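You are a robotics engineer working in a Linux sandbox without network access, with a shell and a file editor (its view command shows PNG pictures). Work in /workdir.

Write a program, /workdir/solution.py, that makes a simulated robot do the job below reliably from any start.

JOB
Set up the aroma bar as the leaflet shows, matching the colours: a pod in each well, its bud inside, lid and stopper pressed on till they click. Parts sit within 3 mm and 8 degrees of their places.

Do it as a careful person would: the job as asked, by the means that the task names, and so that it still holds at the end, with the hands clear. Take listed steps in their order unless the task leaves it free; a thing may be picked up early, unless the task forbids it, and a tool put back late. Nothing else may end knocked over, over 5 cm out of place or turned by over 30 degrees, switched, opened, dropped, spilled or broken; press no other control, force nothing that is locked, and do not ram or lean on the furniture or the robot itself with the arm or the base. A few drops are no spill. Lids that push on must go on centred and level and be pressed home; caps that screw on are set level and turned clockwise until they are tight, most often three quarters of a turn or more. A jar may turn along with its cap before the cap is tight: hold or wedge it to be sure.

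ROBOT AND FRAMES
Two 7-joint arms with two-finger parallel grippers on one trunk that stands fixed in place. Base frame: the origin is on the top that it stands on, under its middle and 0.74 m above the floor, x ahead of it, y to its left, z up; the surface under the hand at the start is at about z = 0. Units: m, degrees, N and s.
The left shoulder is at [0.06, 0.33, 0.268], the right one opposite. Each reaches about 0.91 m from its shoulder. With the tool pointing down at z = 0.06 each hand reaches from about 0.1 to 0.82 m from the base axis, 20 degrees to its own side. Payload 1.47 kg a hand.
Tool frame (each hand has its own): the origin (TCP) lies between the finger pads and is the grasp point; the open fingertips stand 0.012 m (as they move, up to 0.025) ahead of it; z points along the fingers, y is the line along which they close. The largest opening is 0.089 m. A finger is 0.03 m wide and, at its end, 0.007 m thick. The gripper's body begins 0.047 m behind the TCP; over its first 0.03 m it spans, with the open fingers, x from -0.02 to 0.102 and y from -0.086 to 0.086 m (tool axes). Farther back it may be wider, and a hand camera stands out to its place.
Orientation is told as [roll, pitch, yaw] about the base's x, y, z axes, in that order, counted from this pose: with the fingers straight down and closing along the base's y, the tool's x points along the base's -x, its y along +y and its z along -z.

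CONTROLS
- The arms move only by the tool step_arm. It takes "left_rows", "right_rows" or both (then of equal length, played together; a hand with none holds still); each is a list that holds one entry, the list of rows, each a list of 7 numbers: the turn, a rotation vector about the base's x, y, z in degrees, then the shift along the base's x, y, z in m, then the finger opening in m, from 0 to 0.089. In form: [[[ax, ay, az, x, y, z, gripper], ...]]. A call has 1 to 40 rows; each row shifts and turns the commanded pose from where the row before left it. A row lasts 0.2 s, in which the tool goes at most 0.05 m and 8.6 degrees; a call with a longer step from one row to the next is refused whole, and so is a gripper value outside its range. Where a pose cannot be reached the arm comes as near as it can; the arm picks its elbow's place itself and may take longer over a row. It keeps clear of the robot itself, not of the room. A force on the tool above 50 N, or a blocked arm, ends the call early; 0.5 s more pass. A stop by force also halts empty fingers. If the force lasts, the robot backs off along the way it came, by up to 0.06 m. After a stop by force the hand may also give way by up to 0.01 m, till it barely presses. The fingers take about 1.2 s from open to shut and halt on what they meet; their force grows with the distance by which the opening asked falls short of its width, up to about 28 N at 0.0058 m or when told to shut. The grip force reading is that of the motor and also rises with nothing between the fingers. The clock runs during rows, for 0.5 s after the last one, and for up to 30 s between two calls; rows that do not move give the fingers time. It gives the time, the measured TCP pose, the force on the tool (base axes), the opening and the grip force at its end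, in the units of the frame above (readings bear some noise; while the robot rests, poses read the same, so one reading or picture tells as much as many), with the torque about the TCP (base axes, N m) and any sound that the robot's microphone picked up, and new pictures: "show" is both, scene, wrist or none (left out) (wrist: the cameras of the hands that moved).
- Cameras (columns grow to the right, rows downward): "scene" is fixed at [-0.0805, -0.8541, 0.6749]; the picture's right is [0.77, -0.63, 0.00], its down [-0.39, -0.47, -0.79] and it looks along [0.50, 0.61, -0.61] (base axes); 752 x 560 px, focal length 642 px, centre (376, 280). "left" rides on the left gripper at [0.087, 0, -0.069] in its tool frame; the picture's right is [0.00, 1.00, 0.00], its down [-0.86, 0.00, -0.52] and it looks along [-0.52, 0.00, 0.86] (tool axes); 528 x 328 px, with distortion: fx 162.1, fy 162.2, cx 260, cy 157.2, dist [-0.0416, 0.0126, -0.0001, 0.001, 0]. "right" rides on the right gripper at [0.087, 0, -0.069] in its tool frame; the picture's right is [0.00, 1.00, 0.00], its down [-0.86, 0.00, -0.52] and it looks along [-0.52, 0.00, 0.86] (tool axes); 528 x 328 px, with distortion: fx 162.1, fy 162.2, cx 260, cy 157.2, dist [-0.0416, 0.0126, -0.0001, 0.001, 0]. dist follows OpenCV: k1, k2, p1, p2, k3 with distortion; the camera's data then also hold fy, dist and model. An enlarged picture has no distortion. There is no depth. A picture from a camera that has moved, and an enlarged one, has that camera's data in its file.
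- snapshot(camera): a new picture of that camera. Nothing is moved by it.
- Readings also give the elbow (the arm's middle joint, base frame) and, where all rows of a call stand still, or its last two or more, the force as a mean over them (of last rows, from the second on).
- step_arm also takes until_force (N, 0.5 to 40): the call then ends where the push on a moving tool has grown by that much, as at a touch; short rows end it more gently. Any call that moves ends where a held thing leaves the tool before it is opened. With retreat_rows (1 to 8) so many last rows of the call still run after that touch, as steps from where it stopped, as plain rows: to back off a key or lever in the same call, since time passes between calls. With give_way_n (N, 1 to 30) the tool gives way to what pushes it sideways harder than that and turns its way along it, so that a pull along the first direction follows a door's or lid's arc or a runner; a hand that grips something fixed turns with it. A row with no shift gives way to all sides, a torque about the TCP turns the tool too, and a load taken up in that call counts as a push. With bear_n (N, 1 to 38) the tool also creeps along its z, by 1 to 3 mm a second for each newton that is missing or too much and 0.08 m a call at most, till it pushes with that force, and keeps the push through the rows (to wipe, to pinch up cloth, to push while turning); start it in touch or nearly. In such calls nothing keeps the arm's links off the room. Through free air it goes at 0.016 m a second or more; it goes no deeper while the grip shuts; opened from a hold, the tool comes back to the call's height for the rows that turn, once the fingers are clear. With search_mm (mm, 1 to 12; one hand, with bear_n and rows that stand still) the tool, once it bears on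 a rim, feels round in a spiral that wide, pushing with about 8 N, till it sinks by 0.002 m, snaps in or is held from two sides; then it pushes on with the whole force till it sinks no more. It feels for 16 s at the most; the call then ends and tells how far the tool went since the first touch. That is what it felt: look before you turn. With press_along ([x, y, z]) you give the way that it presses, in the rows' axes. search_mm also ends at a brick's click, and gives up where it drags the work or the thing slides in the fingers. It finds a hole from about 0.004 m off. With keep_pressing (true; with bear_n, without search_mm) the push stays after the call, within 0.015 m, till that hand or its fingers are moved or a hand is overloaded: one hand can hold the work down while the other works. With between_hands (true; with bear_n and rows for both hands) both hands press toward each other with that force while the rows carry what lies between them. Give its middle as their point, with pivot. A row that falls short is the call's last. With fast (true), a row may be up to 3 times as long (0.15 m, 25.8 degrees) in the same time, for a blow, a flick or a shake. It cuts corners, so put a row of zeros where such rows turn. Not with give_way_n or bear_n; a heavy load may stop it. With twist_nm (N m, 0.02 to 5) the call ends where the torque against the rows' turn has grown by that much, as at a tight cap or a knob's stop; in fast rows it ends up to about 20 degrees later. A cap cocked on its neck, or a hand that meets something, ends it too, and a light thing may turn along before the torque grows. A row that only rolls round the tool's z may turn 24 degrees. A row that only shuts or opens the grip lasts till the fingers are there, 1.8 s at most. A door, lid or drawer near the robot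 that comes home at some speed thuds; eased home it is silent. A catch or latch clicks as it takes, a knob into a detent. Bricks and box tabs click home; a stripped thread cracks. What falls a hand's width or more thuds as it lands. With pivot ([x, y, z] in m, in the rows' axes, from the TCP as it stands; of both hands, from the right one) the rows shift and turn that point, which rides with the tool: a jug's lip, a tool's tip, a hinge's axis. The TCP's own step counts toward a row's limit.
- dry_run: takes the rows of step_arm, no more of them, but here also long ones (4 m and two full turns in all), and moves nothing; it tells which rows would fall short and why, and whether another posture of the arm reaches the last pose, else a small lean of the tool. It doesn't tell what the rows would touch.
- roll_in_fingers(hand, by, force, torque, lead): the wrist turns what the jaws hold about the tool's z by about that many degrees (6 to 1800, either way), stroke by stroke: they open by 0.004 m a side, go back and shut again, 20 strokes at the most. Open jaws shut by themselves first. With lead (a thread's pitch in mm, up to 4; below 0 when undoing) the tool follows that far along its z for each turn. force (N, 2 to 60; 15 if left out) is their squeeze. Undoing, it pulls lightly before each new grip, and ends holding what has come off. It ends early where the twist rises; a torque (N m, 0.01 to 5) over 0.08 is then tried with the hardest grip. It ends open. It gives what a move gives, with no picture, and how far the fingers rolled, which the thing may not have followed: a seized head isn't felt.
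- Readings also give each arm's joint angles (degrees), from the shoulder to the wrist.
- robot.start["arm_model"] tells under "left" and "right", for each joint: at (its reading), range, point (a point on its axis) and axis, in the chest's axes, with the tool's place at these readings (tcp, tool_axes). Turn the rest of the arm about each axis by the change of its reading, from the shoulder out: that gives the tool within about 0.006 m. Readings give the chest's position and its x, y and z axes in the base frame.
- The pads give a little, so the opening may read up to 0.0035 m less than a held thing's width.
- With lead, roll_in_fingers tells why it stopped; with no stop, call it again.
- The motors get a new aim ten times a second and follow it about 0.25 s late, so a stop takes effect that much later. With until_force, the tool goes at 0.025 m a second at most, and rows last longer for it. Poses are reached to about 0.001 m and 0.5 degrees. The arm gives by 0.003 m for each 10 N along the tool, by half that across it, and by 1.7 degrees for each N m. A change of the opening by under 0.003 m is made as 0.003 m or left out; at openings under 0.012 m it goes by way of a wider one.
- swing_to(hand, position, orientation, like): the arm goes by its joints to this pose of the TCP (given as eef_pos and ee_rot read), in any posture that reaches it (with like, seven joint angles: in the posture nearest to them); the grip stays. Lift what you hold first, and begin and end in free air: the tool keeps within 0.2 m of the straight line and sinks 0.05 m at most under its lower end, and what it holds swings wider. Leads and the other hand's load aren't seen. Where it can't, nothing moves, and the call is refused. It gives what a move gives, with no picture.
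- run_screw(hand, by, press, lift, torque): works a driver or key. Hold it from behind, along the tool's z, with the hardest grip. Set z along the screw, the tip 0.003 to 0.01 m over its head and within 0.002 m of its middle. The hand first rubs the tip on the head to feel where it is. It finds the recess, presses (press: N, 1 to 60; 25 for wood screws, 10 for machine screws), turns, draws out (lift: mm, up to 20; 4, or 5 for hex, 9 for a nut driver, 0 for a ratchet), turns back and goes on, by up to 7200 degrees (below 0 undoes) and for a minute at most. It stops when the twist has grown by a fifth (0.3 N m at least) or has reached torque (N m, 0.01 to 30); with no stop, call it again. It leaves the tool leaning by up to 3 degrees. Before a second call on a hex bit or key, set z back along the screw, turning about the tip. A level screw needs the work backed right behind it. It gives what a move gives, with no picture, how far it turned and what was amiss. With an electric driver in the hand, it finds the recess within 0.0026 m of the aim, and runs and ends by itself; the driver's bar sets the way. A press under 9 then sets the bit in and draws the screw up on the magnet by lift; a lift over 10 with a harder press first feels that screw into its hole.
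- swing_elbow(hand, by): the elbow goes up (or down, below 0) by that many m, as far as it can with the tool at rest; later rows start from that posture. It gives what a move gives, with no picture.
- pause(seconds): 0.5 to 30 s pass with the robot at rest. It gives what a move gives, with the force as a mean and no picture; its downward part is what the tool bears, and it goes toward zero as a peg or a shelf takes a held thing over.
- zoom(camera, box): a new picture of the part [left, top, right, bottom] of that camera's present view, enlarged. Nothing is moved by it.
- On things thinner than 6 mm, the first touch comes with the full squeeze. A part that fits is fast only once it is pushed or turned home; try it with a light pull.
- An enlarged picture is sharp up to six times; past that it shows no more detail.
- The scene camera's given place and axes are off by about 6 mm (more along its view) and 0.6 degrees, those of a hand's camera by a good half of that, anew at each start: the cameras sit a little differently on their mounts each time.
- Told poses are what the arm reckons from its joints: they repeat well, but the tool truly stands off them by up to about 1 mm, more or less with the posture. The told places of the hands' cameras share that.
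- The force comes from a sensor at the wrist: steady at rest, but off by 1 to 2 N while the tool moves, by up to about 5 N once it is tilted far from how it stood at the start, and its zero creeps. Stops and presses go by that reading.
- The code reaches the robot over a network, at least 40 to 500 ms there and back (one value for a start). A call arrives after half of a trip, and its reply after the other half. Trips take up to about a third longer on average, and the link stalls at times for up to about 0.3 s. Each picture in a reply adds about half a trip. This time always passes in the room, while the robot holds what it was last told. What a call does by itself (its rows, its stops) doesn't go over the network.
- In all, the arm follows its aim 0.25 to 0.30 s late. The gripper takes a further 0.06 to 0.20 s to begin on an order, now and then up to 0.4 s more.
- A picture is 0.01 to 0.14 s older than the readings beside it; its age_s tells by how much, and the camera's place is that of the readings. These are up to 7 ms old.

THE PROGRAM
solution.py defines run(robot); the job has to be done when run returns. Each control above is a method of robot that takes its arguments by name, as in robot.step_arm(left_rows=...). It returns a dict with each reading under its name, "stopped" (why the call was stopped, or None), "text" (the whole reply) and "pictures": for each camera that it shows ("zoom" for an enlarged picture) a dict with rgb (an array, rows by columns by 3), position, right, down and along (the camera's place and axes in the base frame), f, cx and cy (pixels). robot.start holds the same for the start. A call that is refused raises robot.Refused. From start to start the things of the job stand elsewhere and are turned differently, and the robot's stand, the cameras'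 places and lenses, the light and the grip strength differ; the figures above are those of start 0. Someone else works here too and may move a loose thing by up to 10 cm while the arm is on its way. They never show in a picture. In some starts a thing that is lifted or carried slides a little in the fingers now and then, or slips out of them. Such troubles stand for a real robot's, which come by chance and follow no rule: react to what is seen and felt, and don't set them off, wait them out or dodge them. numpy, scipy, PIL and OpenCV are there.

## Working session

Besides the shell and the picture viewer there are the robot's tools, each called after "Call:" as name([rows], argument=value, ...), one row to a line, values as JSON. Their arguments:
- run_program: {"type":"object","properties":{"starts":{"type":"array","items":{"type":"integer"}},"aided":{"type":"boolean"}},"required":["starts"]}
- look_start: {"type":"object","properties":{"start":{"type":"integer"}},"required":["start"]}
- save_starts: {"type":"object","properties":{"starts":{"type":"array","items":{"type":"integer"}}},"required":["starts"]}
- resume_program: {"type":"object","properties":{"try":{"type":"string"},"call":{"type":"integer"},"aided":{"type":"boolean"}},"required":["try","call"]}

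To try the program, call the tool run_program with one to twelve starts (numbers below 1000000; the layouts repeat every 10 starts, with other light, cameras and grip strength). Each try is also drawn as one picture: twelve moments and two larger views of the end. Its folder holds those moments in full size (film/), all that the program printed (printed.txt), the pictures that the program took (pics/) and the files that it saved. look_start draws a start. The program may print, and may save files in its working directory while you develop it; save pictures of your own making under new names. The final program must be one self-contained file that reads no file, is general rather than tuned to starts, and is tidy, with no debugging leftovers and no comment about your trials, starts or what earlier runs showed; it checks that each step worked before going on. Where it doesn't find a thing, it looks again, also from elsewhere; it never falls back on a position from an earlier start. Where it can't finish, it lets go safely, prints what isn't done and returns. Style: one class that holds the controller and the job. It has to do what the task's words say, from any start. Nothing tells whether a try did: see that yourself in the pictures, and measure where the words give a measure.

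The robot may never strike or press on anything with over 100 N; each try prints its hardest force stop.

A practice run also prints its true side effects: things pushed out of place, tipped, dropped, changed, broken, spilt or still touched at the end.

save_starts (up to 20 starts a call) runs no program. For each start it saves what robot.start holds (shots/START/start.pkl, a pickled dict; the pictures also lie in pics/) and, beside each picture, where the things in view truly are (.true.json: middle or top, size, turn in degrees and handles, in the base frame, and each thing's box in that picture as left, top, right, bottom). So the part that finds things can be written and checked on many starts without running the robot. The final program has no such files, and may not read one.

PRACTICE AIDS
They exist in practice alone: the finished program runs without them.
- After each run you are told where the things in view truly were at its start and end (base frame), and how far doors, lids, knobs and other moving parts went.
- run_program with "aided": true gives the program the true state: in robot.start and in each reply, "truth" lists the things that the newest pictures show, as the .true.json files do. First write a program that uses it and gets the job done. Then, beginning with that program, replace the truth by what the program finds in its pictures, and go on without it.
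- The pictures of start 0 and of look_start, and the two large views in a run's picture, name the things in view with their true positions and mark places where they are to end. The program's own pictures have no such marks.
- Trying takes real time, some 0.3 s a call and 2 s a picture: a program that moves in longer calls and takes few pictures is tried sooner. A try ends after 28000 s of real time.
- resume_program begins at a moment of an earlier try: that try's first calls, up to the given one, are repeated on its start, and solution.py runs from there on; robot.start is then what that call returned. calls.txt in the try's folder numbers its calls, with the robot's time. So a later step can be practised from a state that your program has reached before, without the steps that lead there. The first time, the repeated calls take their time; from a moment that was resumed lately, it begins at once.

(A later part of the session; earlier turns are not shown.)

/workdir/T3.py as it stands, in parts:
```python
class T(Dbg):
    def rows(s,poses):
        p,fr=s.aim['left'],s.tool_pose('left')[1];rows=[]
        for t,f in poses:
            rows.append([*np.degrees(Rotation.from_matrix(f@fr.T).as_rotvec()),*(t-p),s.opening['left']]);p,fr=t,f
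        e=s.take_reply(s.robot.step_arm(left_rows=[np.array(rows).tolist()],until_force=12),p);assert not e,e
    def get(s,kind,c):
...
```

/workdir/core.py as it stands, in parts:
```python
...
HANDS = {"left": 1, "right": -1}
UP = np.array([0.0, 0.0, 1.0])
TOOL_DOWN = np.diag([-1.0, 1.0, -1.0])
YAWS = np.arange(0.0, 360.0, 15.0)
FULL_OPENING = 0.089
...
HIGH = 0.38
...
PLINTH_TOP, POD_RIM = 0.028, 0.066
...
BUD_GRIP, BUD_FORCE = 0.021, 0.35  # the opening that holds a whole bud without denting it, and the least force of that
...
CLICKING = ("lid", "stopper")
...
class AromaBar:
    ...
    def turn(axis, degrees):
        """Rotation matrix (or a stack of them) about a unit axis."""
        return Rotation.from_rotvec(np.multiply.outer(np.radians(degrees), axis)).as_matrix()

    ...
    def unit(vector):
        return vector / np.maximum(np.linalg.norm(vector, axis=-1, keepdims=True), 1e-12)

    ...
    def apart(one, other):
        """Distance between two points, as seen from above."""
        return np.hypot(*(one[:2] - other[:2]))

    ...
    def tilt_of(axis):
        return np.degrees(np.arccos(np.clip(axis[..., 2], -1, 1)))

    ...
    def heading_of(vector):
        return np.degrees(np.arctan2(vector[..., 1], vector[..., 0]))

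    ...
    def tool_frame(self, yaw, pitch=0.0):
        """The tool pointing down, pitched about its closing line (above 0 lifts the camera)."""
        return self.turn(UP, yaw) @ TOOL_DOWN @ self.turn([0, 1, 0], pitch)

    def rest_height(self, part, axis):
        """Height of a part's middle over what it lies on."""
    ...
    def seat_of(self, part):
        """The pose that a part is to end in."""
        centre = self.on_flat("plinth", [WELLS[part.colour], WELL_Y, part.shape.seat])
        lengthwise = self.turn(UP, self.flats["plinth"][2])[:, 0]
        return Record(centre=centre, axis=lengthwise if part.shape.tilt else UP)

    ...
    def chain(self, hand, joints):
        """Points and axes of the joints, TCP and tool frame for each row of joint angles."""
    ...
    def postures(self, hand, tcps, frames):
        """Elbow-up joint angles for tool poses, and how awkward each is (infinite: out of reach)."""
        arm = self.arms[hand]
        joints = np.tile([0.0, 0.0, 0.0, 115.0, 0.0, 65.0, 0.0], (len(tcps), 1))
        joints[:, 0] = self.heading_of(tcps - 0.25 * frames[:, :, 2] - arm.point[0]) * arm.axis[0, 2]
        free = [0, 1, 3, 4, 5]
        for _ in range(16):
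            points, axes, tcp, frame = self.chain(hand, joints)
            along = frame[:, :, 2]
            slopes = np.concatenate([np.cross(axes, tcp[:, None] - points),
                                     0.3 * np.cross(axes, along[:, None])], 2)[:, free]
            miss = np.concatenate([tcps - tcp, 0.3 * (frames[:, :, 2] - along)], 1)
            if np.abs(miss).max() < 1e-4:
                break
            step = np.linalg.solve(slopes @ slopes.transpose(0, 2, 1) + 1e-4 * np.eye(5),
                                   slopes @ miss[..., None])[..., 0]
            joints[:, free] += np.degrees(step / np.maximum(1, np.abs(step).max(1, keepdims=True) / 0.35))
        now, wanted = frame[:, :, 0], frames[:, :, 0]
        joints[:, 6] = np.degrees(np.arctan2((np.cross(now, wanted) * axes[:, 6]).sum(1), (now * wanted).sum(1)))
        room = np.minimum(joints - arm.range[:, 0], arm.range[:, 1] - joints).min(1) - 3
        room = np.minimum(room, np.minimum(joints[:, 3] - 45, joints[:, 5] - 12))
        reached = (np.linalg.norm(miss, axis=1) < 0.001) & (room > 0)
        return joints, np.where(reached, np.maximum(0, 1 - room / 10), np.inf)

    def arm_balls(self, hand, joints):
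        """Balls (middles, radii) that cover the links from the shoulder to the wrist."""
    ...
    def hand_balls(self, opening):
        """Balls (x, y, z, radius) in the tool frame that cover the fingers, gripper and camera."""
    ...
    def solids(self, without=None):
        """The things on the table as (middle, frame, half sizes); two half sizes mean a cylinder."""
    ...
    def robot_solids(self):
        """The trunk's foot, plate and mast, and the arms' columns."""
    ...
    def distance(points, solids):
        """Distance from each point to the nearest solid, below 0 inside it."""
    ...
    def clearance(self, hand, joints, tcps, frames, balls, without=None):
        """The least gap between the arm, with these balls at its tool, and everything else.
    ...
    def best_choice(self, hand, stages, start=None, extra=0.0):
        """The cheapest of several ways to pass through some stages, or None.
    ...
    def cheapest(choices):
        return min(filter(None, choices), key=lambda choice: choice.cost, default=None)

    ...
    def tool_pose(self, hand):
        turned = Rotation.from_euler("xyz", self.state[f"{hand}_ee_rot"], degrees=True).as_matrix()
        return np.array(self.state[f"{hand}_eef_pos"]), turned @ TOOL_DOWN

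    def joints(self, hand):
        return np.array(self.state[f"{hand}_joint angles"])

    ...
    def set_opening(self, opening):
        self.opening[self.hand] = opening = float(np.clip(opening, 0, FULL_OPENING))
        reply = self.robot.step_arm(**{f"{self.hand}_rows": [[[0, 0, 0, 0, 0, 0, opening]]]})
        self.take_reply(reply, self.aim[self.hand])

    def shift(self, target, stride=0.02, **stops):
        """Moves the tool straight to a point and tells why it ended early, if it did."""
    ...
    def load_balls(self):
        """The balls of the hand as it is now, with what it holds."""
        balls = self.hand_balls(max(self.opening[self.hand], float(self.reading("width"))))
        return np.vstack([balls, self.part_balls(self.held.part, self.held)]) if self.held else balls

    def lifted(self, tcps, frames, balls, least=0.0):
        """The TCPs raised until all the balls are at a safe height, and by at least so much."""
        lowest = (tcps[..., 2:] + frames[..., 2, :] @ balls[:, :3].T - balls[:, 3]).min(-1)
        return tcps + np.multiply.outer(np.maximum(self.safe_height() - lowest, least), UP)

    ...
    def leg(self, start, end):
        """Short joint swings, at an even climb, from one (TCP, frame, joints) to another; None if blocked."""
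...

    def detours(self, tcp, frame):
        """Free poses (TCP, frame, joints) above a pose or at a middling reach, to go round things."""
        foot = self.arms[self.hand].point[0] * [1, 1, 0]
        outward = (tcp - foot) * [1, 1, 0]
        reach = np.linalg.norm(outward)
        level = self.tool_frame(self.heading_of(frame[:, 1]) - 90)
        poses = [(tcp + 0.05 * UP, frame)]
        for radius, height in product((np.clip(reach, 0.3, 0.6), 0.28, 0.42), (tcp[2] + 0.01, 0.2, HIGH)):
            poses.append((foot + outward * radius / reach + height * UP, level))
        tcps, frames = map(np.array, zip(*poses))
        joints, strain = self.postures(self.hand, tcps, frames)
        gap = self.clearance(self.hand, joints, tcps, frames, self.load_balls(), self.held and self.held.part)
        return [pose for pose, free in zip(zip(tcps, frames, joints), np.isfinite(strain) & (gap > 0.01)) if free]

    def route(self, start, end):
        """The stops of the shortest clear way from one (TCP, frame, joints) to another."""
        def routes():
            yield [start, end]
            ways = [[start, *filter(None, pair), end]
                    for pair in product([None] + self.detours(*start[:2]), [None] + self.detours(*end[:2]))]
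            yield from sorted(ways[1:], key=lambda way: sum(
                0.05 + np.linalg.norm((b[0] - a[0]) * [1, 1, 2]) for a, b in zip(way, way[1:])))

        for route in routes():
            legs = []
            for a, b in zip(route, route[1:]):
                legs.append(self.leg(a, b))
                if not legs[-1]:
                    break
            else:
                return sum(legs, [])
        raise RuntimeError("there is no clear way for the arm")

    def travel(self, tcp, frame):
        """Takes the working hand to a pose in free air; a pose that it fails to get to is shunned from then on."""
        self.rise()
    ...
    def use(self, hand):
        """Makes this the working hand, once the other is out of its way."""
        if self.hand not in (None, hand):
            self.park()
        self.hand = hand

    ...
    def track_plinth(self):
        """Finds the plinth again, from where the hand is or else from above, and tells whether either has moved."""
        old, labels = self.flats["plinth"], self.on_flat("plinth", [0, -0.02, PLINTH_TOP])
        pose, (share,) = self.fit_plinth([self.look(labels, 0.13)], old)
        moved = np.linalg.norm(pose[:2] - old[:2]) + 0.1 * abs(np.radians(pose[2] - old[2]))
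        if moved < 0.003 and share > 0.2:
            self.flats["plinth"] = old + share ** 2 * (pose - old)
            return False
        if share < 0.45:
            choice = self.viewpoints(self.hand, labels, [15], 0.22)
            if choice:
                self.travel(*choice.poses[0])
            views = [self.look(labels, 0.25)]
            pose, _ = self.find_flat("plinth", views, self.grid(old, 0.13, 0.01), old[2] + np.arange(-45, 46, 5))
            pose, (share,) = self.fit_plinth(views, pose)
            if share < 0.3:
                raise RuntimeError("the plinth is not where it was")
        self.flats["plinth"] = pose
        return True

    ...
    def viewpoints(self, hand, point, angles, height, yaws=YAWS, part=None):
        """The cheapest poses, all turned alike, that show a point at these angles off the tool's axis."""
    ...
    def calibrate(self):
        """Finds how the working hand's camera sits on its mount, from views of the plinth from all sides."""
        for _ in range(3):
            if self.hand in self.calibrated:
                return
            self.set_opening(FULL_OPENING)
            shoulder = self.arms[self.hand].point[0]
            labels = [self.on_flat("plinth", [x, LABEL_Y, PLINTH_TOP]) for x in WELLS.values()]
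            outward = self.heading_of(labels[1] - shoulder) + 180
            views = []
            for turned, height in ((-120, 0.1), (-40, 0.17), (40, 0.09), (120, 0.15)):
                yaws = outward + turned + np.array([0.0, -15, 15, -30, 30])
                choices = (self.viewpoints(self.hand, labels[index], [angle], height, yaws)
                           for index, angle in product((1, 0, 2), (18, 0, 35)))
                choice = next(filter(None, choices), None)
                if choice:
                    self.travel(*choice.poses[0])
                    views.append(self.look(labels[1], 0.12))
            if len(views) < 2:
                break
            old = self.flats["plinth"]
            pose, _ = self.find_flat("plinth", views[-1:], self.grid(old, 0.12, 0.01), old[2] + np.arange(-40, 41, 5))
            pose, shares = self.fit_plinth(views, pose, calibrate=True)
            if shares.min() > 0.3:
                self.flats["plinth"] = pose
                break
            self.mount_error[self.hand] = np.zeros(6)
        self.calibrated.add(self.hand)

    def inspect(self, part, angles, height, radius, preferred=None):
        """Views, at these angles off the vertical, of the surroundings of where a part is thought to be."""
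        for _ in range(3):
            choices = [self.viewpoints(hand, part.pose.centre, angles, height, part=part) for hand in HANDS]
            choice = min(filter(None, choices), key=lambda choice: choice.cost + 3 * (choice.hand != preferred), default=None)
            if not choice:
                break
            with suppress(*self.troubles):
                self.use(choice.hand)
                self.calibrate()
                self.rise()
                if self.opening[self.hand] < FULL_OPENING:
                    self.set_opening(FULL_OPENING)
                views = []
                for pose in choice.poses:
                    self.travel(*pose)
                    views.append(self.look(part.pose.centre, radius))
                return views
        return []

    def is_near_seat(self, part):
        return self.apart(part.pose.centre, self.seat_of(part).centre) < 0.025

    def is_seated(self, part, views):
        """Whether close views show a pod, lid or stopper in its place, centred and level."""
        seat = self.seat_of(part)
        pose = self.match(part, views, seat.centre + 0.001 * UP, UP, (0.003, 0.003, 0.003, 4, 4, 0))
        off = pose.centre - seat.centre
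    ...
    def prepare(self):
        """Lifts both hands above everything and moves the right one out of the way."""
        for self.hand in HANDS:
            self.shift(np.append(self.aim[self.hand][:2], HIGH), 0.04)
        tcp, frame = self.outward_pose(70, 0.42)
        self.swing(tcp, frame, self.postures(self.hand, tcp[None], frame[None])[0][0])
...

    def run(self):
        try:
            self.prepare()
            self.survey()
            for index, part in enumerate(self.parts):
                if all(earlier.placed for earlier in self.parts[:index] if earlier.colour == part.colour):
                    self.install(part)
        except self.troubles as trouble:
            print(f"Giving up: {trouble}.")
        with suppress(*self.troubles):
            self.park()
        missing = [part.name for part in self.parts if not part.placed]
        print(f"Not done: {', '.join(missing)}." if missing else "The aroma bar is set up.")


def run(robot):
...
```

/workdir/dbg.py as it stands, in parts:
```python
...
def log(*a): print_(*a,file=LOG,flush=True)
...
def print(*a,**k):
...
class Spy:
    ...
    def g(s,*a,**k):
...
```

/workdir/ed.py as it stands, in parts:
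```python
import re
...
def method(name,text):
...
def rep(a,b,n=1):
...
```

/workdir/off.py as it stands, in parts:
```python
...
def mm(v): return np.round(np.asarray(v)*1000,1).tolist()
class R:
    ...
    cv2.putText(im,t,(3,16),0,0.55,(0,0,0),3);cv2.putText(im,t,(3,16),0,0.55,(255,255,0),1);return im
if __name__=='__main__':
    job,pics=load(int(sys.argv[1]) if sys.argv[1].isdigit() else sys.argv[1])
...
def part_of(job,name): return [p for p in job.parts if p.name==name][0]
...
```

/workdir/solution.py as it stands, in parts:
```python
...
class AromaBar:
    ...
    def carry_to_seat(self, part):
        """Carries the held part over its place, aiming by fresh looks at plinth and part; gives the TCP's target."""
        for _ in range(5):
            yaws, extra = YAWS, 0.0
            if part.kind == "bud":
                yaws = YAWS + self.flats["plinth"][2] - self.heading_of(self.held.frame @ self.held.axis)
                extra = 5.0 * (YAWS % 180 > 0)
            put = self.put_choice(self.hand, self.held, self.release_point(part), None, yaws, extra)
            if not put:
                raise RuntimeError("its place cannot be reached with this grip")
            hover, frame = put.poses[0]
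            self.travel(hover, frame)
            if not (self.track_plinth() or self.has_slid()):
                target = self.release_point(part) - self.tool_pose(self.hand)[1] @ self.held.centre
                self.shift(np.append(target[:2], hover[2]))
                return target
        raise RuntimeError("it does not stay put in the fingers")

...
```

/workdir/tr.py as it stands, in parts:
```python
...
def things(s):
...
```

```bash
cd /workdir && for n in 50 53 55; do grep -m1 -A12 "survey cpu" runs/027_start$n/log.txt | cut -c1-330; done; ls runs/027_start53; cat runs/027_start53/printed.txt | head
```

```text
[48 68s] survey cpu 15.0 {'plinth': [0.259, -0.127, 309.793], 'leaflet': [0.547, -0.151, -93.25], 'block': [0.455, -0.318, 90.9], 'dish': [0.459, -0.096, 92.8]} [[0.65, 0.32], [0.69, 0.21], [0.68, -0.62]]
    sv green pod [188.8, 76.9, 24.0] tilt 0 hd -21 sc 0.70 | err [-0.2, 1.9, -0.0] true tilt 0 yaw -90.0
    sv orange pod [578.7, 162.4, 24.0] tilt 0 hd 64 sc 0.71 | err [-0.3, -0.6, 0.0] true tilt 0 yaw 42.0
    sv violet pod [481.6, 162.1, 24.0] tilt 0 hd 90 sc 0.72 | err [-1.4, 1.1, 0.0] true tilt 0 yaw 82.0
    sv green bud [462.9, -152.8, 10.0] tilt 90 hd 168 sc 0.78 | err [-0.1, 1.2, -4.0] true tilt 0 yaw -7.0
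    sv orange bud [455.2, -39.2, 10.0] tilt 90 hd 2 sc 0.76 | err [-1.8, 0.8, -4.0] true tilt 0 yaw 5.0
    sv violet bud [459.4, -95.8, 10.0] tilt 90 hd 12 sc 0.75 | err [-0.6, 1.2, -4.0] true tilt 0 yaw 17.0
    sv green lid [257.6, -542.5, 7.0] tilt 0 hd -100 sc 0.70 | err [-1.4, -0.5, 0.0] true tilt 0 yaw 14.0
    sv orange lid [321.8, -347.2, 7.0] tilt 0 hd -125 sc 0.70 | err [-0.2, 0.8, 0.0] true tilt 0 yaw 71.0
    sv violet lid [448.3, -453.0, 7.0] tilt 0 hd 89 sc 0.74 | err [-0.7, 0.0, -0.0] true tilt 0 yaw -104.0
    sv green stopper [278.6, -423.3, 10.5] tilt 0 hd 94 sc 0.81 | err [-1.4, 0.7, -0.5] true tilt 0 yaw 68.0
    sv orange stopper [482.7, -553.0, 10.5] tilt 0 hd -100 sc 0.81 | err [-0.3, 0.0, -0.5] true tilt 0 yaw 145.0
    sv violet stopper [445.6, -232.2, 10.5] tilt 0 hd 90 sc 0.79 | err [-0.4, 1.8, -0.5] true tilt 180 yaw 177.0
[47 79s] survey cpu 13.9 {'plinth': [0.247, -0.206, 74.493], 'leaflet': [0.521, -0.022, -46.65], 'block': [0.544, -0.183, 133.35], 'dish': [0.337, 0.023, 130.9]} [[0.26, 0.42], [0.34, 0.37]]
    sv green pod [188.0, -0.5, 24.0] tilt 0 hd -17 sc 0.71 | err [-1.0, 0.5, -0.0] true tilt 0 yaw 105.0
    sv orange pod [88.2, 106.4, 24.0] tilt 0 hd 172 sc 0.71 | err [-1.8, 1.4, 0.0] true tilt 0 yaw 149.0
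    sv violet pod [335.0, 215.5, 24.0] tilt 0 hd 71 sc 0.72 | err [-1.0, 0.5, 0.0] true tilt 0 yaw -77.0
    sv green bud [374.5, -22.3, 10.0] tilt 90 hd 35 sc 0.75 | err [-3.5, -1.3, -4.0] true tilt 0 yaw 31.0
    sv orange bud [302.8, 63.0, 10.0] tilt 90 hd 42 sc 0.69 | err [-1.2, -2.0, -4.0] true tilt 0 yaw 43.0
    sv violet bud [337.6, 21.5, 10.0] tilt 90 hd 53 sc 0.64 | err [-3.4, -0.5, -4.0] true tilt 0 yaw 55.0
    sv green lid [566.4, -499.8, 7.0] tilt 0 hd -114 sc 0.75 | err [0.4, 1.2, -0.0] true tilt 0 yaw -120.0
    sv orange lid [763.5, -187.4, 7.0] tilt 0 hd 74 sc 0.70 | err [-2.5, -1.4, 0.0] true tilt 0 yaw -140.0
    sv violet lid [415.2, -364.9, 7.0] tilt 0 hd 92 sc 0.73 | err [-0.8, 1.1, 0.0] true tilt 0 yaw -153.0
    sv green stopper [756.4, -365.0, 10.5] tilt 0 hd 68 sc 0.76 | err [-0.6, 1.0, -0.5] true tilt 0 yaw 103.0
    sv orange stopper [430.7, -78.7, 10.5] tilt 0 hd 173 sc 0.81 | err [-0.3, -1.7, -0.5] true tilt 0 yaw 165.0
    sv violet stopper [563.3, -399.4, 10.5] tilt 0 hd -11 sc 0.84 | err [-0.7, 1.6, -0.5] true tilt 0 yaw 29.0
[49 73s] survey cpu 14.1 {'plinth': [0.295, 0.126, 220.666], 'leaflet': [0.503, 0.009, -132.85], 'block': [0.315, -0.049, 44.9], 'dish': [0.465, 0.074, 47.6]} [[0.85, 0.16], [0.23, -0.45], [0.01, -0.03]]
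    sv green pod [482.4, 363.3, 24.0] tilt 0 hd -95 sc 0.74 | err [0.4, 0.3, -0.0] true tilt 0 yaw -97.0
    sv orange pod [702.4, 239.8, 24.0] tilt 0 hd 3 sc 0.73 | err [-0.6, 0.8, -0.0] true tilt 0 yaw -129.0
    sv violet pod [593.5, 248.0, 24.0] tilt 0 hd 111 sc 0.75 | err [0.5, 1.0, 0.0] true tilt 0 yaw -38.0
    sv green bud [428.2, 30.8, 10.0] tilt 90 hd 121 sc 0.78 | err [2.2, 0.8, -4.0] true tilt 0 yaw -53.0
    sv orange bud [506.4, 112.5, 10.0] tilt 90 hd 140 sc 0.76 | err [3.4, -1.5, -4.0] true tilt 0 yaw -41.0
    sv violet bud [466.4, 70.9, 10.0] tilt 90 hd 152 sc 0.74 | err [1.4, -1.1, -4.0] true tilt 0 yaw -29.0
    sv green lid [-11.1, -111.8, 7.0] tilt 0 hd -59 sc 0.77 | err [-1.1, -0.8, 0.0] true tilt 0 yaw 158.0
    sv orange lid [150.5, -108.7, 7.0] tilt 0 hd -142 sc 0.73 | err [-0.5, -1.7, -0.0] true tilt 0 yaw 44.0
    sv violet lid [225.9, -215.8, 7.0] tilt 0 hd 117 sc 0.72 | err [0.9, -1.8, -0.0] true tilt 0 yaw -40.0
    sv green stopper [167.2, 142.8, 10.5] tilt 0 hd 29 sc 0.85 | err [1.2, -1.2, -0.5] true tilt 0 yaw -117.0
    sv orange stopper [177.5, -24.5, 10.5] tilt 0 hd -137 sc 0.82 | err [-0.5, -2.5, -0.5] true tilt 0 yaw -157.0
    sv violet stopper [167.0, -181.4, 10.5] tilt 0 hd -52 sc 0.83 | err [-1.0, -0.4, -0.5] true tilt 0 yaw 72.0
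calls.txt
film
film.png
log.txt
pics
pics.pkl
printed.txt
solution.py
ABORT SystemError('too many troubles')
```

```bash
cd /workdir && cat > mock.py <<'E'
import sys, re, ast, copy, traceback
from off import *
def layout(n):
    L=open(f'runs/027_start{50+n}/log.txt').read().split('survey cpu')[1].split('\n')
    m=re.search(r'(\{.*\}) (\[.*\])',L[0]);flats={k:np.array(v) for k,v in ast.literal_eval(m[1]).items()};cl=[np.array(c) for c in ast.literal_eval(m[2])]
    parts={}
    for l in L[1:13]:
        m=re.search(r'sv (\w+ \w+) (\[.*?\]).*err (\[.*?\]) true tilt (\d+) yaw (\S+)',l)
        c=(np.array(eval(m[2]))-eval(m[3]))/1000;y=np.radians(float(m[5]))
        ax=np.array([np.cos(y),np.sin(y),0]) if 'bud' in m[1] or 45<int(m[4])<135 else UP*(1 if int(m[4])<45 else -1)
        parts[m[1]]=Record(centre=c,axis=ax,score=0.8)
    return flats,cl,parts
class MR:
    class Refused(Exception): pass
    def __init__(s,n): s.start=R(n).start;s.n=0;s.ev=[]
    def reply(s,h,tcp,fr,q,w=None,text=''):
        s.n+=1
        r={f'{h}_eef_pos':tcp,f'{h}_ee_rot':Rotation.from_matrix(fr@TOOL_DOWN).as_euler('xyz',degrees=True),f'{h}_joint angles':q,'stopped':None,'text':text}
        if w is not None: r[f'{h}_width']=w
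        return r
    def step_arm(s,**k):
        h='left' if 'left_rows' in k else 'right';rows=np.array(k[h+'_rows'][0]);j=s.job
        tcp,fr=j.tool_pose(h);new=tcp+rows[:,3:6].sum(0);q,st=j.postures(h,new[None],fr[None])
        _,_,t,_=j.chain(h,q);text=''
        if np.linalg.norm(t[0]-new)>0.002 or ((q[0]<j.arms[h].range[:,0])|(q[0]>j.arms[h].range[:,1]))[:6].any(): text='out of reach';s.ev.append(f'SHORT {h} {mm(new)}');new=tcp;q=j.joints(h)[None]
        w=rows[-1,6]
        if j.gripping: w=max(w,2*j.gripping.shape.radius)
        return s.reply(h,new,fr,q[0],w,text)
    def swing_to(s,hand,position,orientation,like):
        return s.reply(hand,np.array(position),Rotation.from_euler('xyz',orientation,degrees=True).as_matrix()@TOOL_DOWN,np.array(like))
    def pause(s,**k): return {}
class Mock(AromaBar):
    gripping=None;verbose=False
    def note(s,*a):
        s.robot.ev.append(' '.join(map(str,a)))
    def look(s,point=None,radius=None): return Record(hand=s.hand,point=point,radius=radius)
    def balance_colours(s,v): pass
    def map_flats(s,v): s.flats.update({k:s.W[0][k] for k in('plinth','leaflet')})
    def find_flat(s,name,*a): return s.W[0][name],1
    def blobs(s,views,layer,*a): return [Record(centre=np.append(c,0.03),votes=3) for c in s.W[1]] if layer=='green' else []
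    def fit_plinth(s,views,pose,**k): return s.W[0]['plinth'],np.full(len(views),0.8)
    def sightings(s,p,views):
        t=s.W[2][p.name]
        return [Record(centre=t.centre.copy(),axis=UP if p.kind in CLICKING else t.axis,score=0.7)] if any(v.point is None or s.apart(v.point,t.centre)<v.radius for v in views) else []
    def find_part(s,p,views):
        t=s.W[2][p.name];return copy.deepcopy(t) if s.apart(views[0].point,t.centre)<0.03 else None
    def is_seated(s,p,v): return np.linalg.norm(s.W[2][p.name].centre-s.seat_of(p).centre)<0.004
    def bud_top(s,p,v):
        t=s.W[2][p.name]
        if s.apart(t.centre,s.seat_of(p).centre)<0.02: return t.centre+UP*(0.016 if t.axis[2]>0.7 else 0.01)
    def track_plinth(s): return False
    def last_look(s,p,pose):
        if np.linalg.norm(s.W[2][p.name].centre-pose.centre)>0.005: raise RuntimeError('moved')
    def holds(s,p): return True
    def take(s,p,m):
        s.cur=p;t=s.tilt_of(-m.poses[0][1][:,2])
        if t>5 or m.cost>8: s.note(f'take {p.name} {m.hand} tilt {t:.0f} cost {m.cost:.1f}')
        super().take(p,m)
    def close_firmly(s,p): s.gripping=p;s.set_opening(2*p.shape.radius-0.012);return True
    def close_gently(s): s.gripping=s.cur;s.set_opening(BUD_GRIP);return True
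    def lower(s,t): s.shift(t)
    def push(s,f,r):
        if f>20: s.clicked=True
    def let_go(s):
        p=s.held.part;s.gripping=None;super().let_go();t=Record(centre=p.pose.centre.copy(),axis=p.pose.axis.copy(),score=0.8)
        if p.kind=='bud':
            if s.apart(t.centre,s.seat_of(p).centre)<0.02:
                t.centre=s.seat_of(p).centre
                if s.rng.random()<s.pstand: t.axis=UP;t.centre=t.centre+[*s.rng.uniform(-0.009,0.009,2),0.009];s.note('stands',p.name)
            else: t.axis=s.unit(t.axis*[1,1,0]+[1e-3,0,0]);t.centre[2]=0.01
        s.W[2][p.name]=t
    def set_on_table(s,sp): s.note('table',s.held.part.name,mm(sp[0][:2]) if sp else None);super().set_on_table(sp)
    def survey(s,sought=None):
        if sought: s.note('survey')
        super().survey(sought)
    def travel(s,tcp,fr):
        try: super().travel(tcp,fr)
        except RuntimeError as x:
            s.note('noway',s.hand,mm(s.tool_pose(s.hand)[0]),'->',mm(tcp));s.lastfail=(s.hand,dict(s.state),tcp,fr,copy.deepcopy((s.held,s.opening)))
            if s.stop: raise SystemError('noway')
            raise
    def inspect(s,p,*a,**k):
        v=super().inspect(p,*a,**k)
        if not v: s.note('noview',p.name,mm(p.pose.centre),a[:2])
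        return v
    def empty_hand(s):
        s.nbad=getattr(s,'nbad',0)+1
        if s.nbad>3: raise SystemError('too many')
        super().empty_hand()
    stop=False;pstand=0
def make(seed):
    n=seed%10;rng=np.random.default_rng(seed);flats,cl,parts=layout(n)
    r=MR(n);j=r.job=Mock(r);j.rng=rng
    if seed//10%2:
        for k,f in flats.items(): f[1]*=-1;f[2]=180-f[2]
        for c in cl: c[1]*=-1
        for p in parts.values(): p.centre[1]*=-1;p.axis=p.axis*[1,-1,1]
    if seed>=20:
        j.flats=dict(flats);j.clutter=cl
        for p in j.parts: p.pose=parts[p.name]
        for p in j.parts:
            if p.kind=='bud': continue
            for _ in range(30):
                a=rng.uniform(0,7);c=p.pose.centre+rng.uniform(0.02,0.1)*np.array([np.cos(a),np.sin(a),0])
                if j.distance(np.append(c[:2],0.008),j.solids(p)+j.robot_solids())>p.shape.radius+0.025 and 0.12<np.hypot(*c[:2])<0.82 and c[0]>-0.02 and min(j.apart(c,a.point[0]) for a in j.arms.values())>0.13:
                    p.pose.centre=c;break
            if seed>=100 and rng.random()<0.2:
                a=rng.uniform(0,7)
                p.pose.axis=np.array([np.cos(a),np.sin(a),0]) if p.kind=='pod' and rng.random()<0.5 else -UP
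                p.pose.centre[2]=j.rest_height(p,p.pose.axis)
        for p in j.parts: p.pose=None
        j.flats={};j.clutter=[]
    if seed>=100: j.pstand=0.25
    j.W=(flats,cl,parts);return j
def one(seed):
    j=make(seed);t=time.process_time()
    core.print=lambda *a:j.note('PRINT',*a)
    try: j.run()
    except SystemError as x: j.note('ABORT')
    except Exception: j.note(traceback.format_exc()[-600:])
    ev=[e for e in j.robot.ev if 'is set up' not in e and (V or not e.startswith(('take','table','stands')))]
    return f"{seed}: {'ok' if all(p.placed for p in j.parts) else 'FAIL'} n={j.robot.n} cpu={time.process_time()-t:.0f} "+' | '.join(ev[:8])
V='-v' in sys.argv
if __name__=='__main__':
    from multiprocessing import Pool
    seeds=eval(sys.argv[1])
    with Pool(2) as P:
        for o in P.imap(one,seeds): print(o,flush=True)
E
export OMP_NUM_THREADS=1 OPENBLAS_NUM_THREADS=1; time python3 mock.py "range(10)" -v
```

```text
0: ok n=309 cpu=11 take orange pod right tilt 10 cost 2.2 | take green stopper right tilt 10 cost 3.2 | take violet stopper right tilt 50 cost 3.9 | table violet stopper [340.0, -460.0] | take violet stopper right tilt 15 cost 1.0 | table violet stopper [340.0, -460.0] | take violet stopper right tilt 55 cost 1.5 | table violet stopper [340.0, -460.0]
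1: ok n=270 cpu=26 take green pod left tilt 20 cost 4.0 | take orange pod left tilt 10 cost 2.6 | take green bud left tilt 10 cost 10.1 | take orange bud left tilt 10 cost 8.6 | take green lid left tilt 20 cost 4.0 | take orange lid left tilt 10 cost 5.7 | take violet lid left tilt 10 cost 3.7 | take green stopper left tilt 20 cost 4.1
2: ok n=269 cpu=13 take green pod right tilt 20 cost 3.6 | take orange pod right tilt 10 cost 4.1 | take violet lid right tilt 10 cost 2.8
3: FAIL n=286 cpu=31 take green pod right tilt 20 cost 3.9 | take orange pod right tilt 10 cost 2.4 | take green bud right tilt 10 cost 9.4 | take green lid right tilt 20 cost 4.3 | noview orange lid [766.0, -186.0, 7.0] ((8, 42), 0.06) | noview orange lid [766.0, -186.0, 7.0] ((8, 42), 0.06) | survey | noview orange lid [766.0, -186.0, 7.0] ((8, 42), 0.06)
4: ok n=261 cpu=19 take green pod right tilt 20 cost 3.9 | take orange pod right tilt 20 cost 3.1 | take green bud right tilt 10 cost 9.3 | take green lid right tilt 20 cost 4.3 | take green stopper right tilt 20 cost 4.3
5: FAIL n=212 cpu=24 take violet bud left tilt 10 cost 8.6 | noway right [283.4, 151.9, 178.0] -> [-74.9, -112.6, 90.5] | noway right [54.9, -109.4, 90.5] -> [-61.4, -109.4, 90.5] | noway right [30.8, -109.4, 93.1] -> [-97.2, -109.4, 93.1] | noview green lid [-10.0, -111.0, 7.0] ((8, 42), 0.06) | noway right [64.0, -66.4, 207.0] -> [-39.9, -126.4, 207.0] | noway right [64.0, -66.4, 207.0] -> [-96.4, -112.6, 207.0] | noway right [64.0, -66.4, 207.0] -> [-24.4, -117.5, 207.0]
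6: ok n=269 cpu=14 noway right [75.9, -93.3, 84.0] -> [76.0, -86.0, 101.5] | PRINT The green pod: there is no clear way for the arm. | take green pod right tilt 20 cost 6.8 | take violet pod right tilt 10 cost 2.1
7: ok n=268 cpu=13 take green pod left tilt 10 cost 2.2 | take green lid left tilt 30 cost 5.4 | take orange stopper left tilt 10 cost 3.1
8: FAIL n=149 cpu=26 noview green pod [92.0, 38.0, 24.0] ((8, 42), 0.06) | noview green pod [92.0, 38.0, 24.0] ((8, 42), 0.06) | survey | noview green pod [92.0, 38.0, 24.0] ((8, 42), 0.06) | PRINT The green pod: it was not found. | noview green pod [92.0, 38.0, 24.0] ((8, 42), 0.06) | noview green pod [92.0, 38.0, 24.0] ((8, 42), 0.06) | survey
9: ok n=266 cpu=10 take green pod right tilt 10 cost 2.8 | noway right [100.8, -78.6, 84.0] -> [119.8, -57.1, 103.8] | PRINT The green pod: there is no clear way for the arm. | take green pod right tilt 20 cost 3.2
real	1m37.292s
user	3m4.837s
sys	0m3.873s
```

```bash
cd /workdir && cat > t_vp.py <<'E'
from mock import *
def setup(seed):
    j=make(seed);core.print=lambda *a:None;j.prepare();j.survey();j.flats=dict(j.W[0]);return j
def parts_gap(j,hand,q,tcps,frames,balls,without=None):
    other = next(name for name in HANDS if name != hand)
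    middles, radii = j.arm_balls(other, j.joints(other)[None])
    oth=[(m, np.eye(3), (r, 0.8 * r)) for m, r in zip(middles[0], radii + 0.04)]+[(j.arms[other].point[0] * [1, 1, 0.5], np.eye(3), (0.1, 0.18))]
    tool, sizes = tcps[:, None] + balls[:, :3] @ frames.transpose(0, 2, 1), balls[:, 3]
    body = sizes > 0.012
    links, radii = j.arm_balls(hand, q)
    ts = np.linalg.norm(tool[:, :, None] - links[:, None, :6], axis=3) - radii[:6]
    return dict(things=(j.distance(tool,j.solids(without))-sizes).min(1),other=(j.distance(tool,oth)-sizes).min(1),robot=(j.distance(tool, j.robot_solids()) - sizes - 0.015 * body).min(1),sh=(ts.min(2)-sizes-0.035).min(1),
      lthings=(j.distance(links,j.solids(without))-radii).min(1),lother=(j.distance(links,oth)-radii).min(1),lrobot=(j.distance(links,j.robot_solids()[:3])-radii).min(1))
if __name__=='__main__':
  for seed,name in ((8,'green pod'),(3,'orange lid')):
    j=setup(seed);p=part_of(j,name);print(name,j.hand,[mm(j.tool_pose(h)[0]) for h in HANDS])
    old=j.best_choice
    def bc(hand,stages,**k):
        out=[]
        for tcps,frames,op,wo in stages:
            q,st=j.postures(hand,tcps,frames);g=parts_gap(j,hand,q,tcps,frames,j.hand_balls(op))
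            out.append(''.join('-' if not np.isfinite(st[i]) else (min(g,key=lambda k:g[k][i])[:2].upper()[-1] if min(v[i] for v in g.values())<0 else '.') for i in range(len(q))))
        print(hand,out);return old(hand,stages,**k)
    j.best_choice=bc
    for h in HANDS: j.viewpoints(h,p.pose.centre,(8,42),0.06,part=p)
E
sed -i "s/\[:2\].upper()\[-1\]/.replace('lthings','T').replace('lother','O').replace('lrobot','R')[0]/" t_vp.py; export OMP_NUM_THREADS=1; python3 t_vp.py
```

```text
green pod right [[203.6, 724.7, 380.0], [233.1, -146.5, 178.0]]
left ['.........rrrrrrrrr--....', 'rrrrrrrrrr........-rrrrr']
left ['.....----rrrrrrrrr--oo..', 'rrrrrrrrr.........--rrrr']
left ['rrrrrrr.rrrrrrrrrrrr...r', 'rrrr.rrrrrrrr....rrrrrrr']
left ['.....----rrrrrrRRr--rrr.', 'rrrrr----rrrrrrr..--rrrr']
left ['rrrrrrrrrrrrrrrrr----rrr', 'rrrrrrrrrrrrrr..r----rrr']
right ['......-.Rrrrrrrrrrrr....', 'rrrrrr-rrr.........rrrrr']
right ['.....--.RrRRrrrrrrrrr...', 'rrrrrr-rr...........rrrr']
right ['rrrrrr-RRrrrrrrrrrrr...r', 'rrrr.rrrrrrrr....rrrrrrr']
right ['.....--orRRRrrrr----rrr.', 'rrrrr--rrRRRrrrr----rrrr']
right ['rrrr----rrrrrrrrrrrrrrrr', 'rrrr----rrrrrr.rrrrrrRRR']
orange lid right [[203.7, 724.7, 380.0], [293.4, -229.5, 178.0]]
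left ['------------------------', '------------------------']
left ['------------------------', '------------------------']
left ['------------------------', '------------------------']
left ['------------------------', '------------------------']
left ['------------------------', '------------------------']
right ['--------tttttt....------', 't-t...---------------ttt']
right ['--------tttttt.....-----', '------------------------']
right ['------------------------', 't-tt...-------------ttt.']
right ['--------ttttttt....-----', '--------t....tttttt-----']
right ['.-ttttt-------------tttt', 'tttt...-------------tttt']
```

```bash
cd /workdir && cp core.py core_v4a.py && python3 - <<'E'
from ed import *
method('viewpoints','''
    def viewpoint(self, hand, point, angle, height, yaws=YAWS, part=None, first=None):
        """The cheapest pose that shows a point from about this angle off the vertical, or None.

        After a first viewpoint, it is one with enough parallax, and turned alike if possible.
        """
        lens, best = self.lenses[hand], None
        radius = part.shape.radius + 0.004 if part else 0.02
        start = 1.5 * (radius + max(POD_RIM - point[2], 0) * (point[2] > PLINTH_TOP + 0.01))
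        yaws, slants, extras = np.array(list(product(yaws, (0, -14, 14), (0, 0.06)))).T
        for pitch in (0, 15, -15, 30, -30):
            frames = self.tool_frame(yaws, pitch)
            low = self.lifted(np.tile(point, (len(yaws), 1)), frames, self.hand_balls(FULL_OPENING), height)
            sights = frames @ self.turn([0, 1, 0], -np.clip(angle + slants + pitch, 0, 56 if first else 38)) @ UP
            rise = low[:, 2] + extras + (frames @ lens.place)[:, 2] - point[2]
            tcps = point + sights * (rise / sights[:, 2])[:, None] - frames @ lens.place
            line = point - sights[:, None] * np.linspace(start, 0.2, 18)[:, None]
            gap = self.distance(line, self.solids(part) + self.robot_solids()).min(1)
            cost = 5 * np.clip(1 - gap / radius, 0, 2) + abs(pitch) / 10 + np.abs(slants) / 5 + 50 * extras
            if first:
                cost += np.where(sights @ first.sight < 0.96, np.linalg.norm(frames - first.poses[0][1], axis=(1, 2)), np.inf)
            choice = self.best_choice(hand, [(tcps, frames, FULL_OPENING, None)], first and first.joints, cost)
            if choice:
                choice.sight = sights[choice.index]
                best = self.cheapest([best, choice])
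            if best and best.cost < 2:
                break
        return best
''')
method('inspect','''
    def inspect(self, part, angles, height, radius, preferred=None):
        """Two views, at these angles off the vertical, of the surroundings of where a part is thought to be."""
        for _ in range(3):
            pairs = []
            for hand in HANDS:
                first = self.viewpoint(hand, part.pose.centre, angles[0], height, part=part)
                second = first and self.viewpoint(hand, part.pose.centre, angles[1], height, part=part, first=first)
                if second:
                    pairs.append(Record(hand=hand, poses=first.poses + second.poses,
                                        cost=first.cost + second.cost + 3 * (hand != preferred)))
            pair = self.cheapest(pairs)
            if not pair:
                break
            with suppress(*self.troubles):
                self.use(pair.hand)
                self.calibrate()
                self.rise()
                if self.opening[self.hand] < FULL_OPENING:
                    self.set_opening(FULL_OPENING)
                views = []
                for pose in pair.poses:
                    self.travel(*pose)
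                    views.append(self.look(part.pose.centre, radius))
                return views
        return []
''')
rep("self.viewpoints(self.hand, labels, [15], 0.22)","self.viewpoint(self.hand, labels, 15, 0.22)")
rep('''                choices = (self.viewpoints(self.hand, labels[index], [angle], height, yaws)
                           for index, angle in product((1, 0, 2), (18, 0, 35)))
''','''                choices = (self.viewpoint(self.hand, labels[index], 18, height, yaws) for index in (1, 0, 2))
''')
method('detours','''
    def detours(self, tcp, frame):
        """Free poses (TCP, frame, joints) above a pose, at other reaches and toward the front, to go round things."""
        foot = self.arms[self.hand].point[0] * [1, 1, 0]
        outward = self.unit((tcp - foot) * [1, 1, 0])
        level = self.tool_frame(self.heading_of(frame[:, 1]) - 90)
        poses = []
        for swung, reach in product((0, 20, 50), (self.apart(tcp, foot), 0.225, 0.3, 0.42, 0.6)):
            turned = self.turn(UP, -swung * np.sign(outward[1]))
            for height, held in ((tcp[2] + 0.005, frame), (tcp[2] + 0.05, frame), (0.2, level), (HIGH, level)):
                poses.append((foot + turned @ outward * reach + height * UP, turned @ held))
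        tcps, frames = map(np.array, zip(*poses))
        joints, strain = self.postures(self.hand, tcps, frames)
        gap = self.clearance(self.hand, joints, tcps, frames, self.load_balls(), self.held and self.held.part)
        return [pose for pose, free in zip(zip(tcps, frames, joints), np.isfinite(strain) & (gap > 0.005)) if free]
''')
method('route','''
    def route(self, start, end):
        """The stops of the shortest clear way from one (TCP, frame, joints) to another."""
        if direct := self.leg(start, end):
            return direct
        nodes = [start, end] + self.detours(*start[:2]) + self.detours(*end[:2])
        tcps = np.array([node[0] for node in nodes]) * [1, 1, 2]
        lengths = 0.05 + np.linalg.norm(tcps - tcps[:, None], axis=2)
        ways, untried = {0: []}, np.full(lengths.shape, np.inf)
        untried[0, 2:] = lengths[0, 2:]
        while 1 not in ways and np.isfinite(untried).any():
            before, index = np.unravel_index(np.argmin(untried + lengths[1]), untried.shape)
            if stops := self.leg(nodes[before], nodes[index]):
                ways[index] = ways[before] + stops
                untried[index] = untried[before, index] + lengths[index]
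                untried[:, list(ways)] = np.inf
            untried[before, index] = np.inf
        if 1 not in ways:
            raise RuntimeError("there is no clear way for the arm")
        return ways[1]
''')
E
export OMP_NUM_THREADS=1 OPENBLAS_NUM_THREADS=1; time timeout 570 python3 mock.py "range(20)"
```

```text
0: ok n=308 cpu=20 
1: ok n=266 cpu=31 
2: ok n=267 cpu=21 
3: ok n=271 cpu=29 
4: ok n=260 cpu=26 
5: ok n=288 cpu=76 noway right [-72.3, -129.3, 90.5] -> [41.4, -112.6, 90.5] | noway right [-72.3, -129.3, 90.5] -> [77.2, -112.6, 93.1] | noway right [-72.3, -129.3, 90.5] -> [-60.0, -122.8, 90.5] | noview green lid [-10.0, -111.0, 7.0] ((8, 42), 0.06) | noway right [23.6, -112.6, 207.0] -> [-72.3, -129.3, 90.5] | noway right [54.9, -109.4, 90.5] -> [-60.0, -122.8, 90.5]
6: ok n=267 cpu=17 
7: ok n=265 cpu=20 
8: ok n=266 cpu=23 
9: ok n=259 cpu=16 
10: ok n=312 cpu=21 
11: ok n=264 cpu=29 
12: ok n=266 cpu=21 
13: ok n=268 cpu=28 
14: ok n=262 cpu=25 
15: ok n=291 cpu=62 noway left [267.7, -170.5, 178.0] -> [-72.2, 127.2, 90.5] | noway left [54.2, 111.5, 90.5] -> [-61.0, 125.1, 90.5] | noway left [54.2, 111.5, 90.5] -> [-61.0, 125.1, 90.5] | noview green lid [-10.0, 111.0, 7.0] ((8, 42), 0.06) | noway left [50.4, 172.1, 207.0] -> [-39.7, 128.7, 207.0]
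16: ok n=267 cpu=17 
17: ok n=265 cpu=20 
18: ok n=284 cpu=26 
19: ok n=261 cpu=16 
real	4m41.265s
user	8m58.556s
sys	0m5.800s
```

```bash
cd /workdir && python3 - <<'E'
from ed import *
rep('''            cost = 5 * np.clip(1 - gap / radius, 0, 2) + abs(pitch) / 10 + np.abs(slants) / 5 + 50 * extras
''','''            hidden, cramped = np.clip(1 - gap / radius, 0, 2), np.maximum(self.arms[hand].point[0, 0] - tcps[:, 0], 0)
            cost = 5 * hidden + 30 * cramped + abs(pitch) / 10 + np.abs(slants) / 5 + 50 * extras
''')
rep('''        for _ in range(3):
            pairs = []''','''        for _ in range(5):
            pairs = []''')
E
export OMP_NUM_THREADS=1 OPENBLAS_NUM_THREADS=1; time timeout 570 python3 mock.py "[5,15]" -v; (python3 mock.py "range(20,60)" > m1.txt 2>&1 &)
```

```text
5: ok n=278 cpu=38 take violet bud left tilt 10 cost 8.6 | noway right [54.9, -109.4, 90.5] -> [-60.0, -122.8, 90.5] | take green lid right tilt 0 cost 8.3 | take orange lid right tilt 10 cost 2.8 | take violet lid right tilt 20 cost 3.9 | take violet stopper right tilt 20 cost 4.3
15: ok n=285 cpu=38 take violet bud right tilt 10 cost 8.6 | noway left [54.2, 111.5, 90.5] -> [-61.0, 125.1, 90.5] | take green lid left tilt 0 cost 8.1 | take orange lid left tilt 10 cost 2.8 | take violet lid left tilt 20 cost 4.1 | take green stopper left tilt 10 cost 3.4 | take violet stopper left tilt 20 cost 4.5
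real	0m39.474s
user	1m16.039s
sys	0m0.629s
```

```bash
cd /workdir && for n in 50 56; do echo == $n; grep -vE "plinth|  sv |calib" runs/027_start$n/log.txt | grep -A40 -m1 -E "grip SLID.*stopper" | cut -c1-220 | head -42; done
```

```text
== 50
[480 633s]   grip SLID violet stopper was [-0.1, 0.0, 22.0] seen [-1.1, -0.2, 22.9] [ 0.32  0.   -0.95] 0.88 ('true', [1.1, -0.4, 22.1], 0) 0.0192 25.6
[483 634s]   grip  violet stopper was [-1.1, -0.0, 22.9] seen [-2.7, 0.1, 23.6] [ 0.31 -0.01 -0.95] 0.91 ('true', [-0.3, 0.0, 21.6], 18) 0.0192 25.7
[487 640s]   lower [-0.5, 1.0, 3.2]
[490 643s]   push 7 [0.5, -1.5, 0.4] z 0.1032 False
[497 649s]   seated violet stopper False [0.0, 0.2, 3.5] [328.5, -192.1, 81.0] tilt 6 hd 131 sc 0.75 | err [-0.5, -0.1, -0.0] true tilt 23 yaw 168.0
[498 649s]   find violet stopper 2 None
[502 653s]   find violet stopper 0 None
[533 701s]   find violet stopper 2 None
PRINT The violet stopper: there is no clear way for the arm.
PRINT The violet stopper: there is no clear way for the arm.
PRINT The violet stopper: there is no clear way for the arm.
[616 828s]   find violet stopper 2 None
[663 891s]   find violet stopper 2 None
PRINT The violet stopper: it was not found.
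[667 894s]   find violet stopper 2 None
PRINT The violet stopper: it was not found.
Traceback (most recent call last):
  File "solution.py", line 1421, in install
    if not (self.clicked and part.kind in CLICKING or self.locate(part)):
                                                      ~~~~~~~~~~~^^^^^^
  File "solution.py", line 1497, in g
    try: return fn(s,*a,**k)
                ~~^^^^^^^^^^
  File "solution.py", line 1524, in locate
    r=super().locate(p,*a,**k);s.L('locate',p.name,s.cmp(p,p.pose));return r
  File "solution.py", line 1071, in locate
    raise RuntimeError("it was not found")
RuntimeError: it was not found

During handling of the above exception, another exception occurred:

Traceback (most recent call last):
  File "solution.py", line 1568, in run
    try: job.run()
         ~~~~~~~^^
  File "solution.py", line 1455, in run
    self.install(part)
    ~~~~~~~~~~~~^^^^^^
  File "solution.py", line 1497, in g
    try: return fn(s,*a,**k)
                ~~^^^^^^^^^^
== 56
[386 532s]   grip SLID orange stopper was [0.1, -0.0, 22.0] seen [-0.1, 0.1, 21.8] [ 0.32  0.   -0.95] 0.68 ('true', [-0.1, -0.2, 21.8], 1) 0.0192 27.5
[389 534s]   grip SLID orange stopper was [-0.1, 0.0, 21.8] seen [-0.1, 0.8, 22.4] [ 0.01  0.03 -1.  ] 0.79 ('true', [-0.5, 0.4, 21.6], 19) 0.0192 27.4
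[392 536s]   grip SLID orange stopper was [-0.1, 0.0, 22.4] seen [-0.2, 0.5, 21.8] [ 0.33  0.01 -0.94] 0.66 ('true', [-0.3, 0.8, 21.3], 1) 0.0192 27.8
[395 537s]   grip SLID orange stopper was [-0.2, 0.0, 21.8] seen [-0.1, 0.6, 21.9] [ 0.02  0.02 -1.  ] 0.79 ('true', [-0.1, -0.1, 21.2], 19) 0.0192 27.3
[398 539s]   grip SLID orange stopper was [-0.1, 0.0, 21.9] seen [-0.2, 0.5, 21.9] [ 0.33  0.01 -0.94] 0.67 ('true', [-0.6, 0.1, 21.7], 1) 0.0192 27.5
PRINT The orange stopper: it does not stay put in the fingers.
[400 541s]   grip  orange stopper was [-0.2, 0.0, 21.9] seen [-0.4, 0.7, 22.0] [ 0.34 -0.   -0.94] 0.78 ('true', [-0.0, 0.8, 21.9], 19) 0.0192 27.2
[403 549s]   lower [-0.1, -0.5, 1.0]
[410 557s] locate orange stopper [462.7, -82.3, 10.5] tilt 0 hd 152 sc 0.94 | err [-0.3, -0.3, -0.5] true tilt 0 yaw -10.0
[410 557s]   take right cost 1.8 tilt 0 -> 0 spot [0.0, 0.0, 21.7] goal [322.5, -324.4, 77.5] [32.0, 20.0, 0.0, 128.0, -0.0, 32.0, 62.0]
[417 571s]   held [0.4, 0.0, 21.5] ('true', [-0.2, -0.3, 21.0], 0) cmd 0.008 0.0192 26.3
[420 573s]   grip SLID orange stopper was [0.4, 0.0, 21.5] seen [0.1, 0.5, 21.2] [ 0.32  0.01 -0.95] 0.73 ('true', [0.6, 0.2, 21.5], 0) 0.0192 25.7
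[423 576s]   grip SLID orange stopper was [0.1, 0.0, 21.2] seen [0.2, 0.7, 21.1] [ 0.01  0.02 -1.  ] 0.79 ('true', [-0.3, 0.4, 20.3], 19) 0.0192 25.7
[426 578s]   grip SLID orange stopper was [0.2, 0.0, 21.1] seen [0.1, 0.1, 21.1] [ 0.33  0.01 -0.94] 0.66 ('true', [0.4, 0.2, 20.7], 1) 0.0192 25.6
PRINT The orange stopper: its place cannot be reached with this grip.
[428 580s]   grip SLID orange stopper was [0.1, 0.0, 21.1] seen [0.2, 0.8, 21.2] [ 0.01  0.02 -1.  ] 0.88 ('true', [-0.7, -0.0, 21.2], 19) 0.0192 26.1
[430 582s]   grip SLID orange stopper was [0.2, 0.0, 21.2] seen [0.1, 0.4, 21.2] [ 0.33  0.01 -0.94] 0.8 ('true', [0.6, 0.1, 21.1], 1) 0.0192 25.9
[432 584s]   grip SLID orange stopper was [0.1, 0.0, 21.2] seen [0.3, 0.4, 20.9] [ 0.01  0.02 -1.  ] 0.85 ('true', [0.3, -0.3, 21.4], 19) 0.0192 26.0
[435 591s]   lower [-0.1, -0.0, 1.1]
[442 600s] locate orange stopper [577.0, -347.3, 10.0] tilt 90 hd 97 sc 0.92 | err [0.0, -0.3, 0.0] true tilt 90 yaw 7.0
[442 600s]   take right cost 1.3 tilt 55 -> 35 spot [-4.0, 0.0, 27.7] goal [580.0, -360.0, 10.5] [20.0, 39.0, 0.0, 107.0, -59.0, 68.0, 144.0]
[450 616s]   held [-4.2, 0.0, 28.7] ('true', [-4.4, 0.7, 28.8], 90) cmd 0.008 0.0188 28.0
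[453 619s]   grip  orange stopper was [-4.2, 0.0, 28.7] seen [-3.8, 0.4, 29.4] [-0.58 -0.   -0.81] 0.74 ('true', [-3.1, 0.3, 29.0], 0) 0.0188 27.3
[456 627s]   lower [0.4, -0.6, 0.8]
[464 637s] locate orange stopper [580.2, -361.3, 10.5] tilt 0 hd -1 sc 0.91 | err [0.2, -0.3, -0.5] true tilt 0 yaw -73.0
[464 637s]   take right cost 1.8 tilt 0 -> 0 spot [0.0, 0.0, 21.7] goal [322.6, -324.4, 77.5] [-3.0, 27.0, 0.0, 117.0, -0.0, 37.0, 72.0]
[471 651s]   held [0.1, 0.0, 21.7] ('true', [-0.2, 0.3, 22.0], 0) cmd 0.008 0.0192 27.8
[474 653s]   grip SLID orange stopper was [0.1, 0.0, 21.7] seen [0.0, 0.4, 20.9] [ 0.31  0.01 -0.95] 0.65 ('true', [-0.2, -0.2, 21.1], 0) 0.0192 27.8
[477 655s]   grip  orange stopper was [0.0, 0.0, 20.9] seen [-0.1, 0.8, 22.4] [ 0.31  0.01 -0.95] 0.73 ('true', [0.1, 0.9, 21.6], 18) 0.0192 27.6
[481 661s]   lower [0.6, 0.4, 6.1]
[484 663s]   push 7 [-0.9, -0.4, 0.0] z 0.1035 False
[488 665s]   grip  orange stopper was [0.0, 0.0, 20.9] seen [0.1, 0.4, 20.9] [ 0.31  0.01 -0.95] 0.71 ('true', [-0.3, 0.2, 21.0], 18) 0.02 27.8
[492 671s]   lower [0.4, 0.4, 5.9]
[495 674s]   push 7 [0.3, 0.2, 0.0] z 0.1033 False
[499 676s]   grip  orange stopper was [0.0, 0.0, 20.9] seen [0.2, 0.1, 21.3] [ 0.31  0.02 -0.95] 0.72 ('true', [-0.3, -0.4, 21.5], 18) 0.02 27.6
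[503 682s]   lower [-0.2, -0.3, 6.4]
[505 684s]   push 7 [0.3, 0.5, -0.4] z 0.1034 False
[509 686s]   grip  orange stopper was [0.0, 0.0, 20.9] seen [0.1, 0.4, 21.4] [ 0.31  0.01 -0.95] 0.71 ('true', [0.4, 0.1, 20.9], 18) 0.02 27.7
[513 692s]   lower [0.6, 0.5, 6.0]
[516 694s]   push 7 [0.2, 0.2, 0.0] z 0.1034 False
[520 696s]   grip  orange stopper was [0.0, 0.0, 20.9] seen [0.2, 0.1, 21.4] [ 0.31  0.01 -0.95] 0.71 ('true', [-0.3, 0.5, 21.6], 18) 0.02 27.5
```

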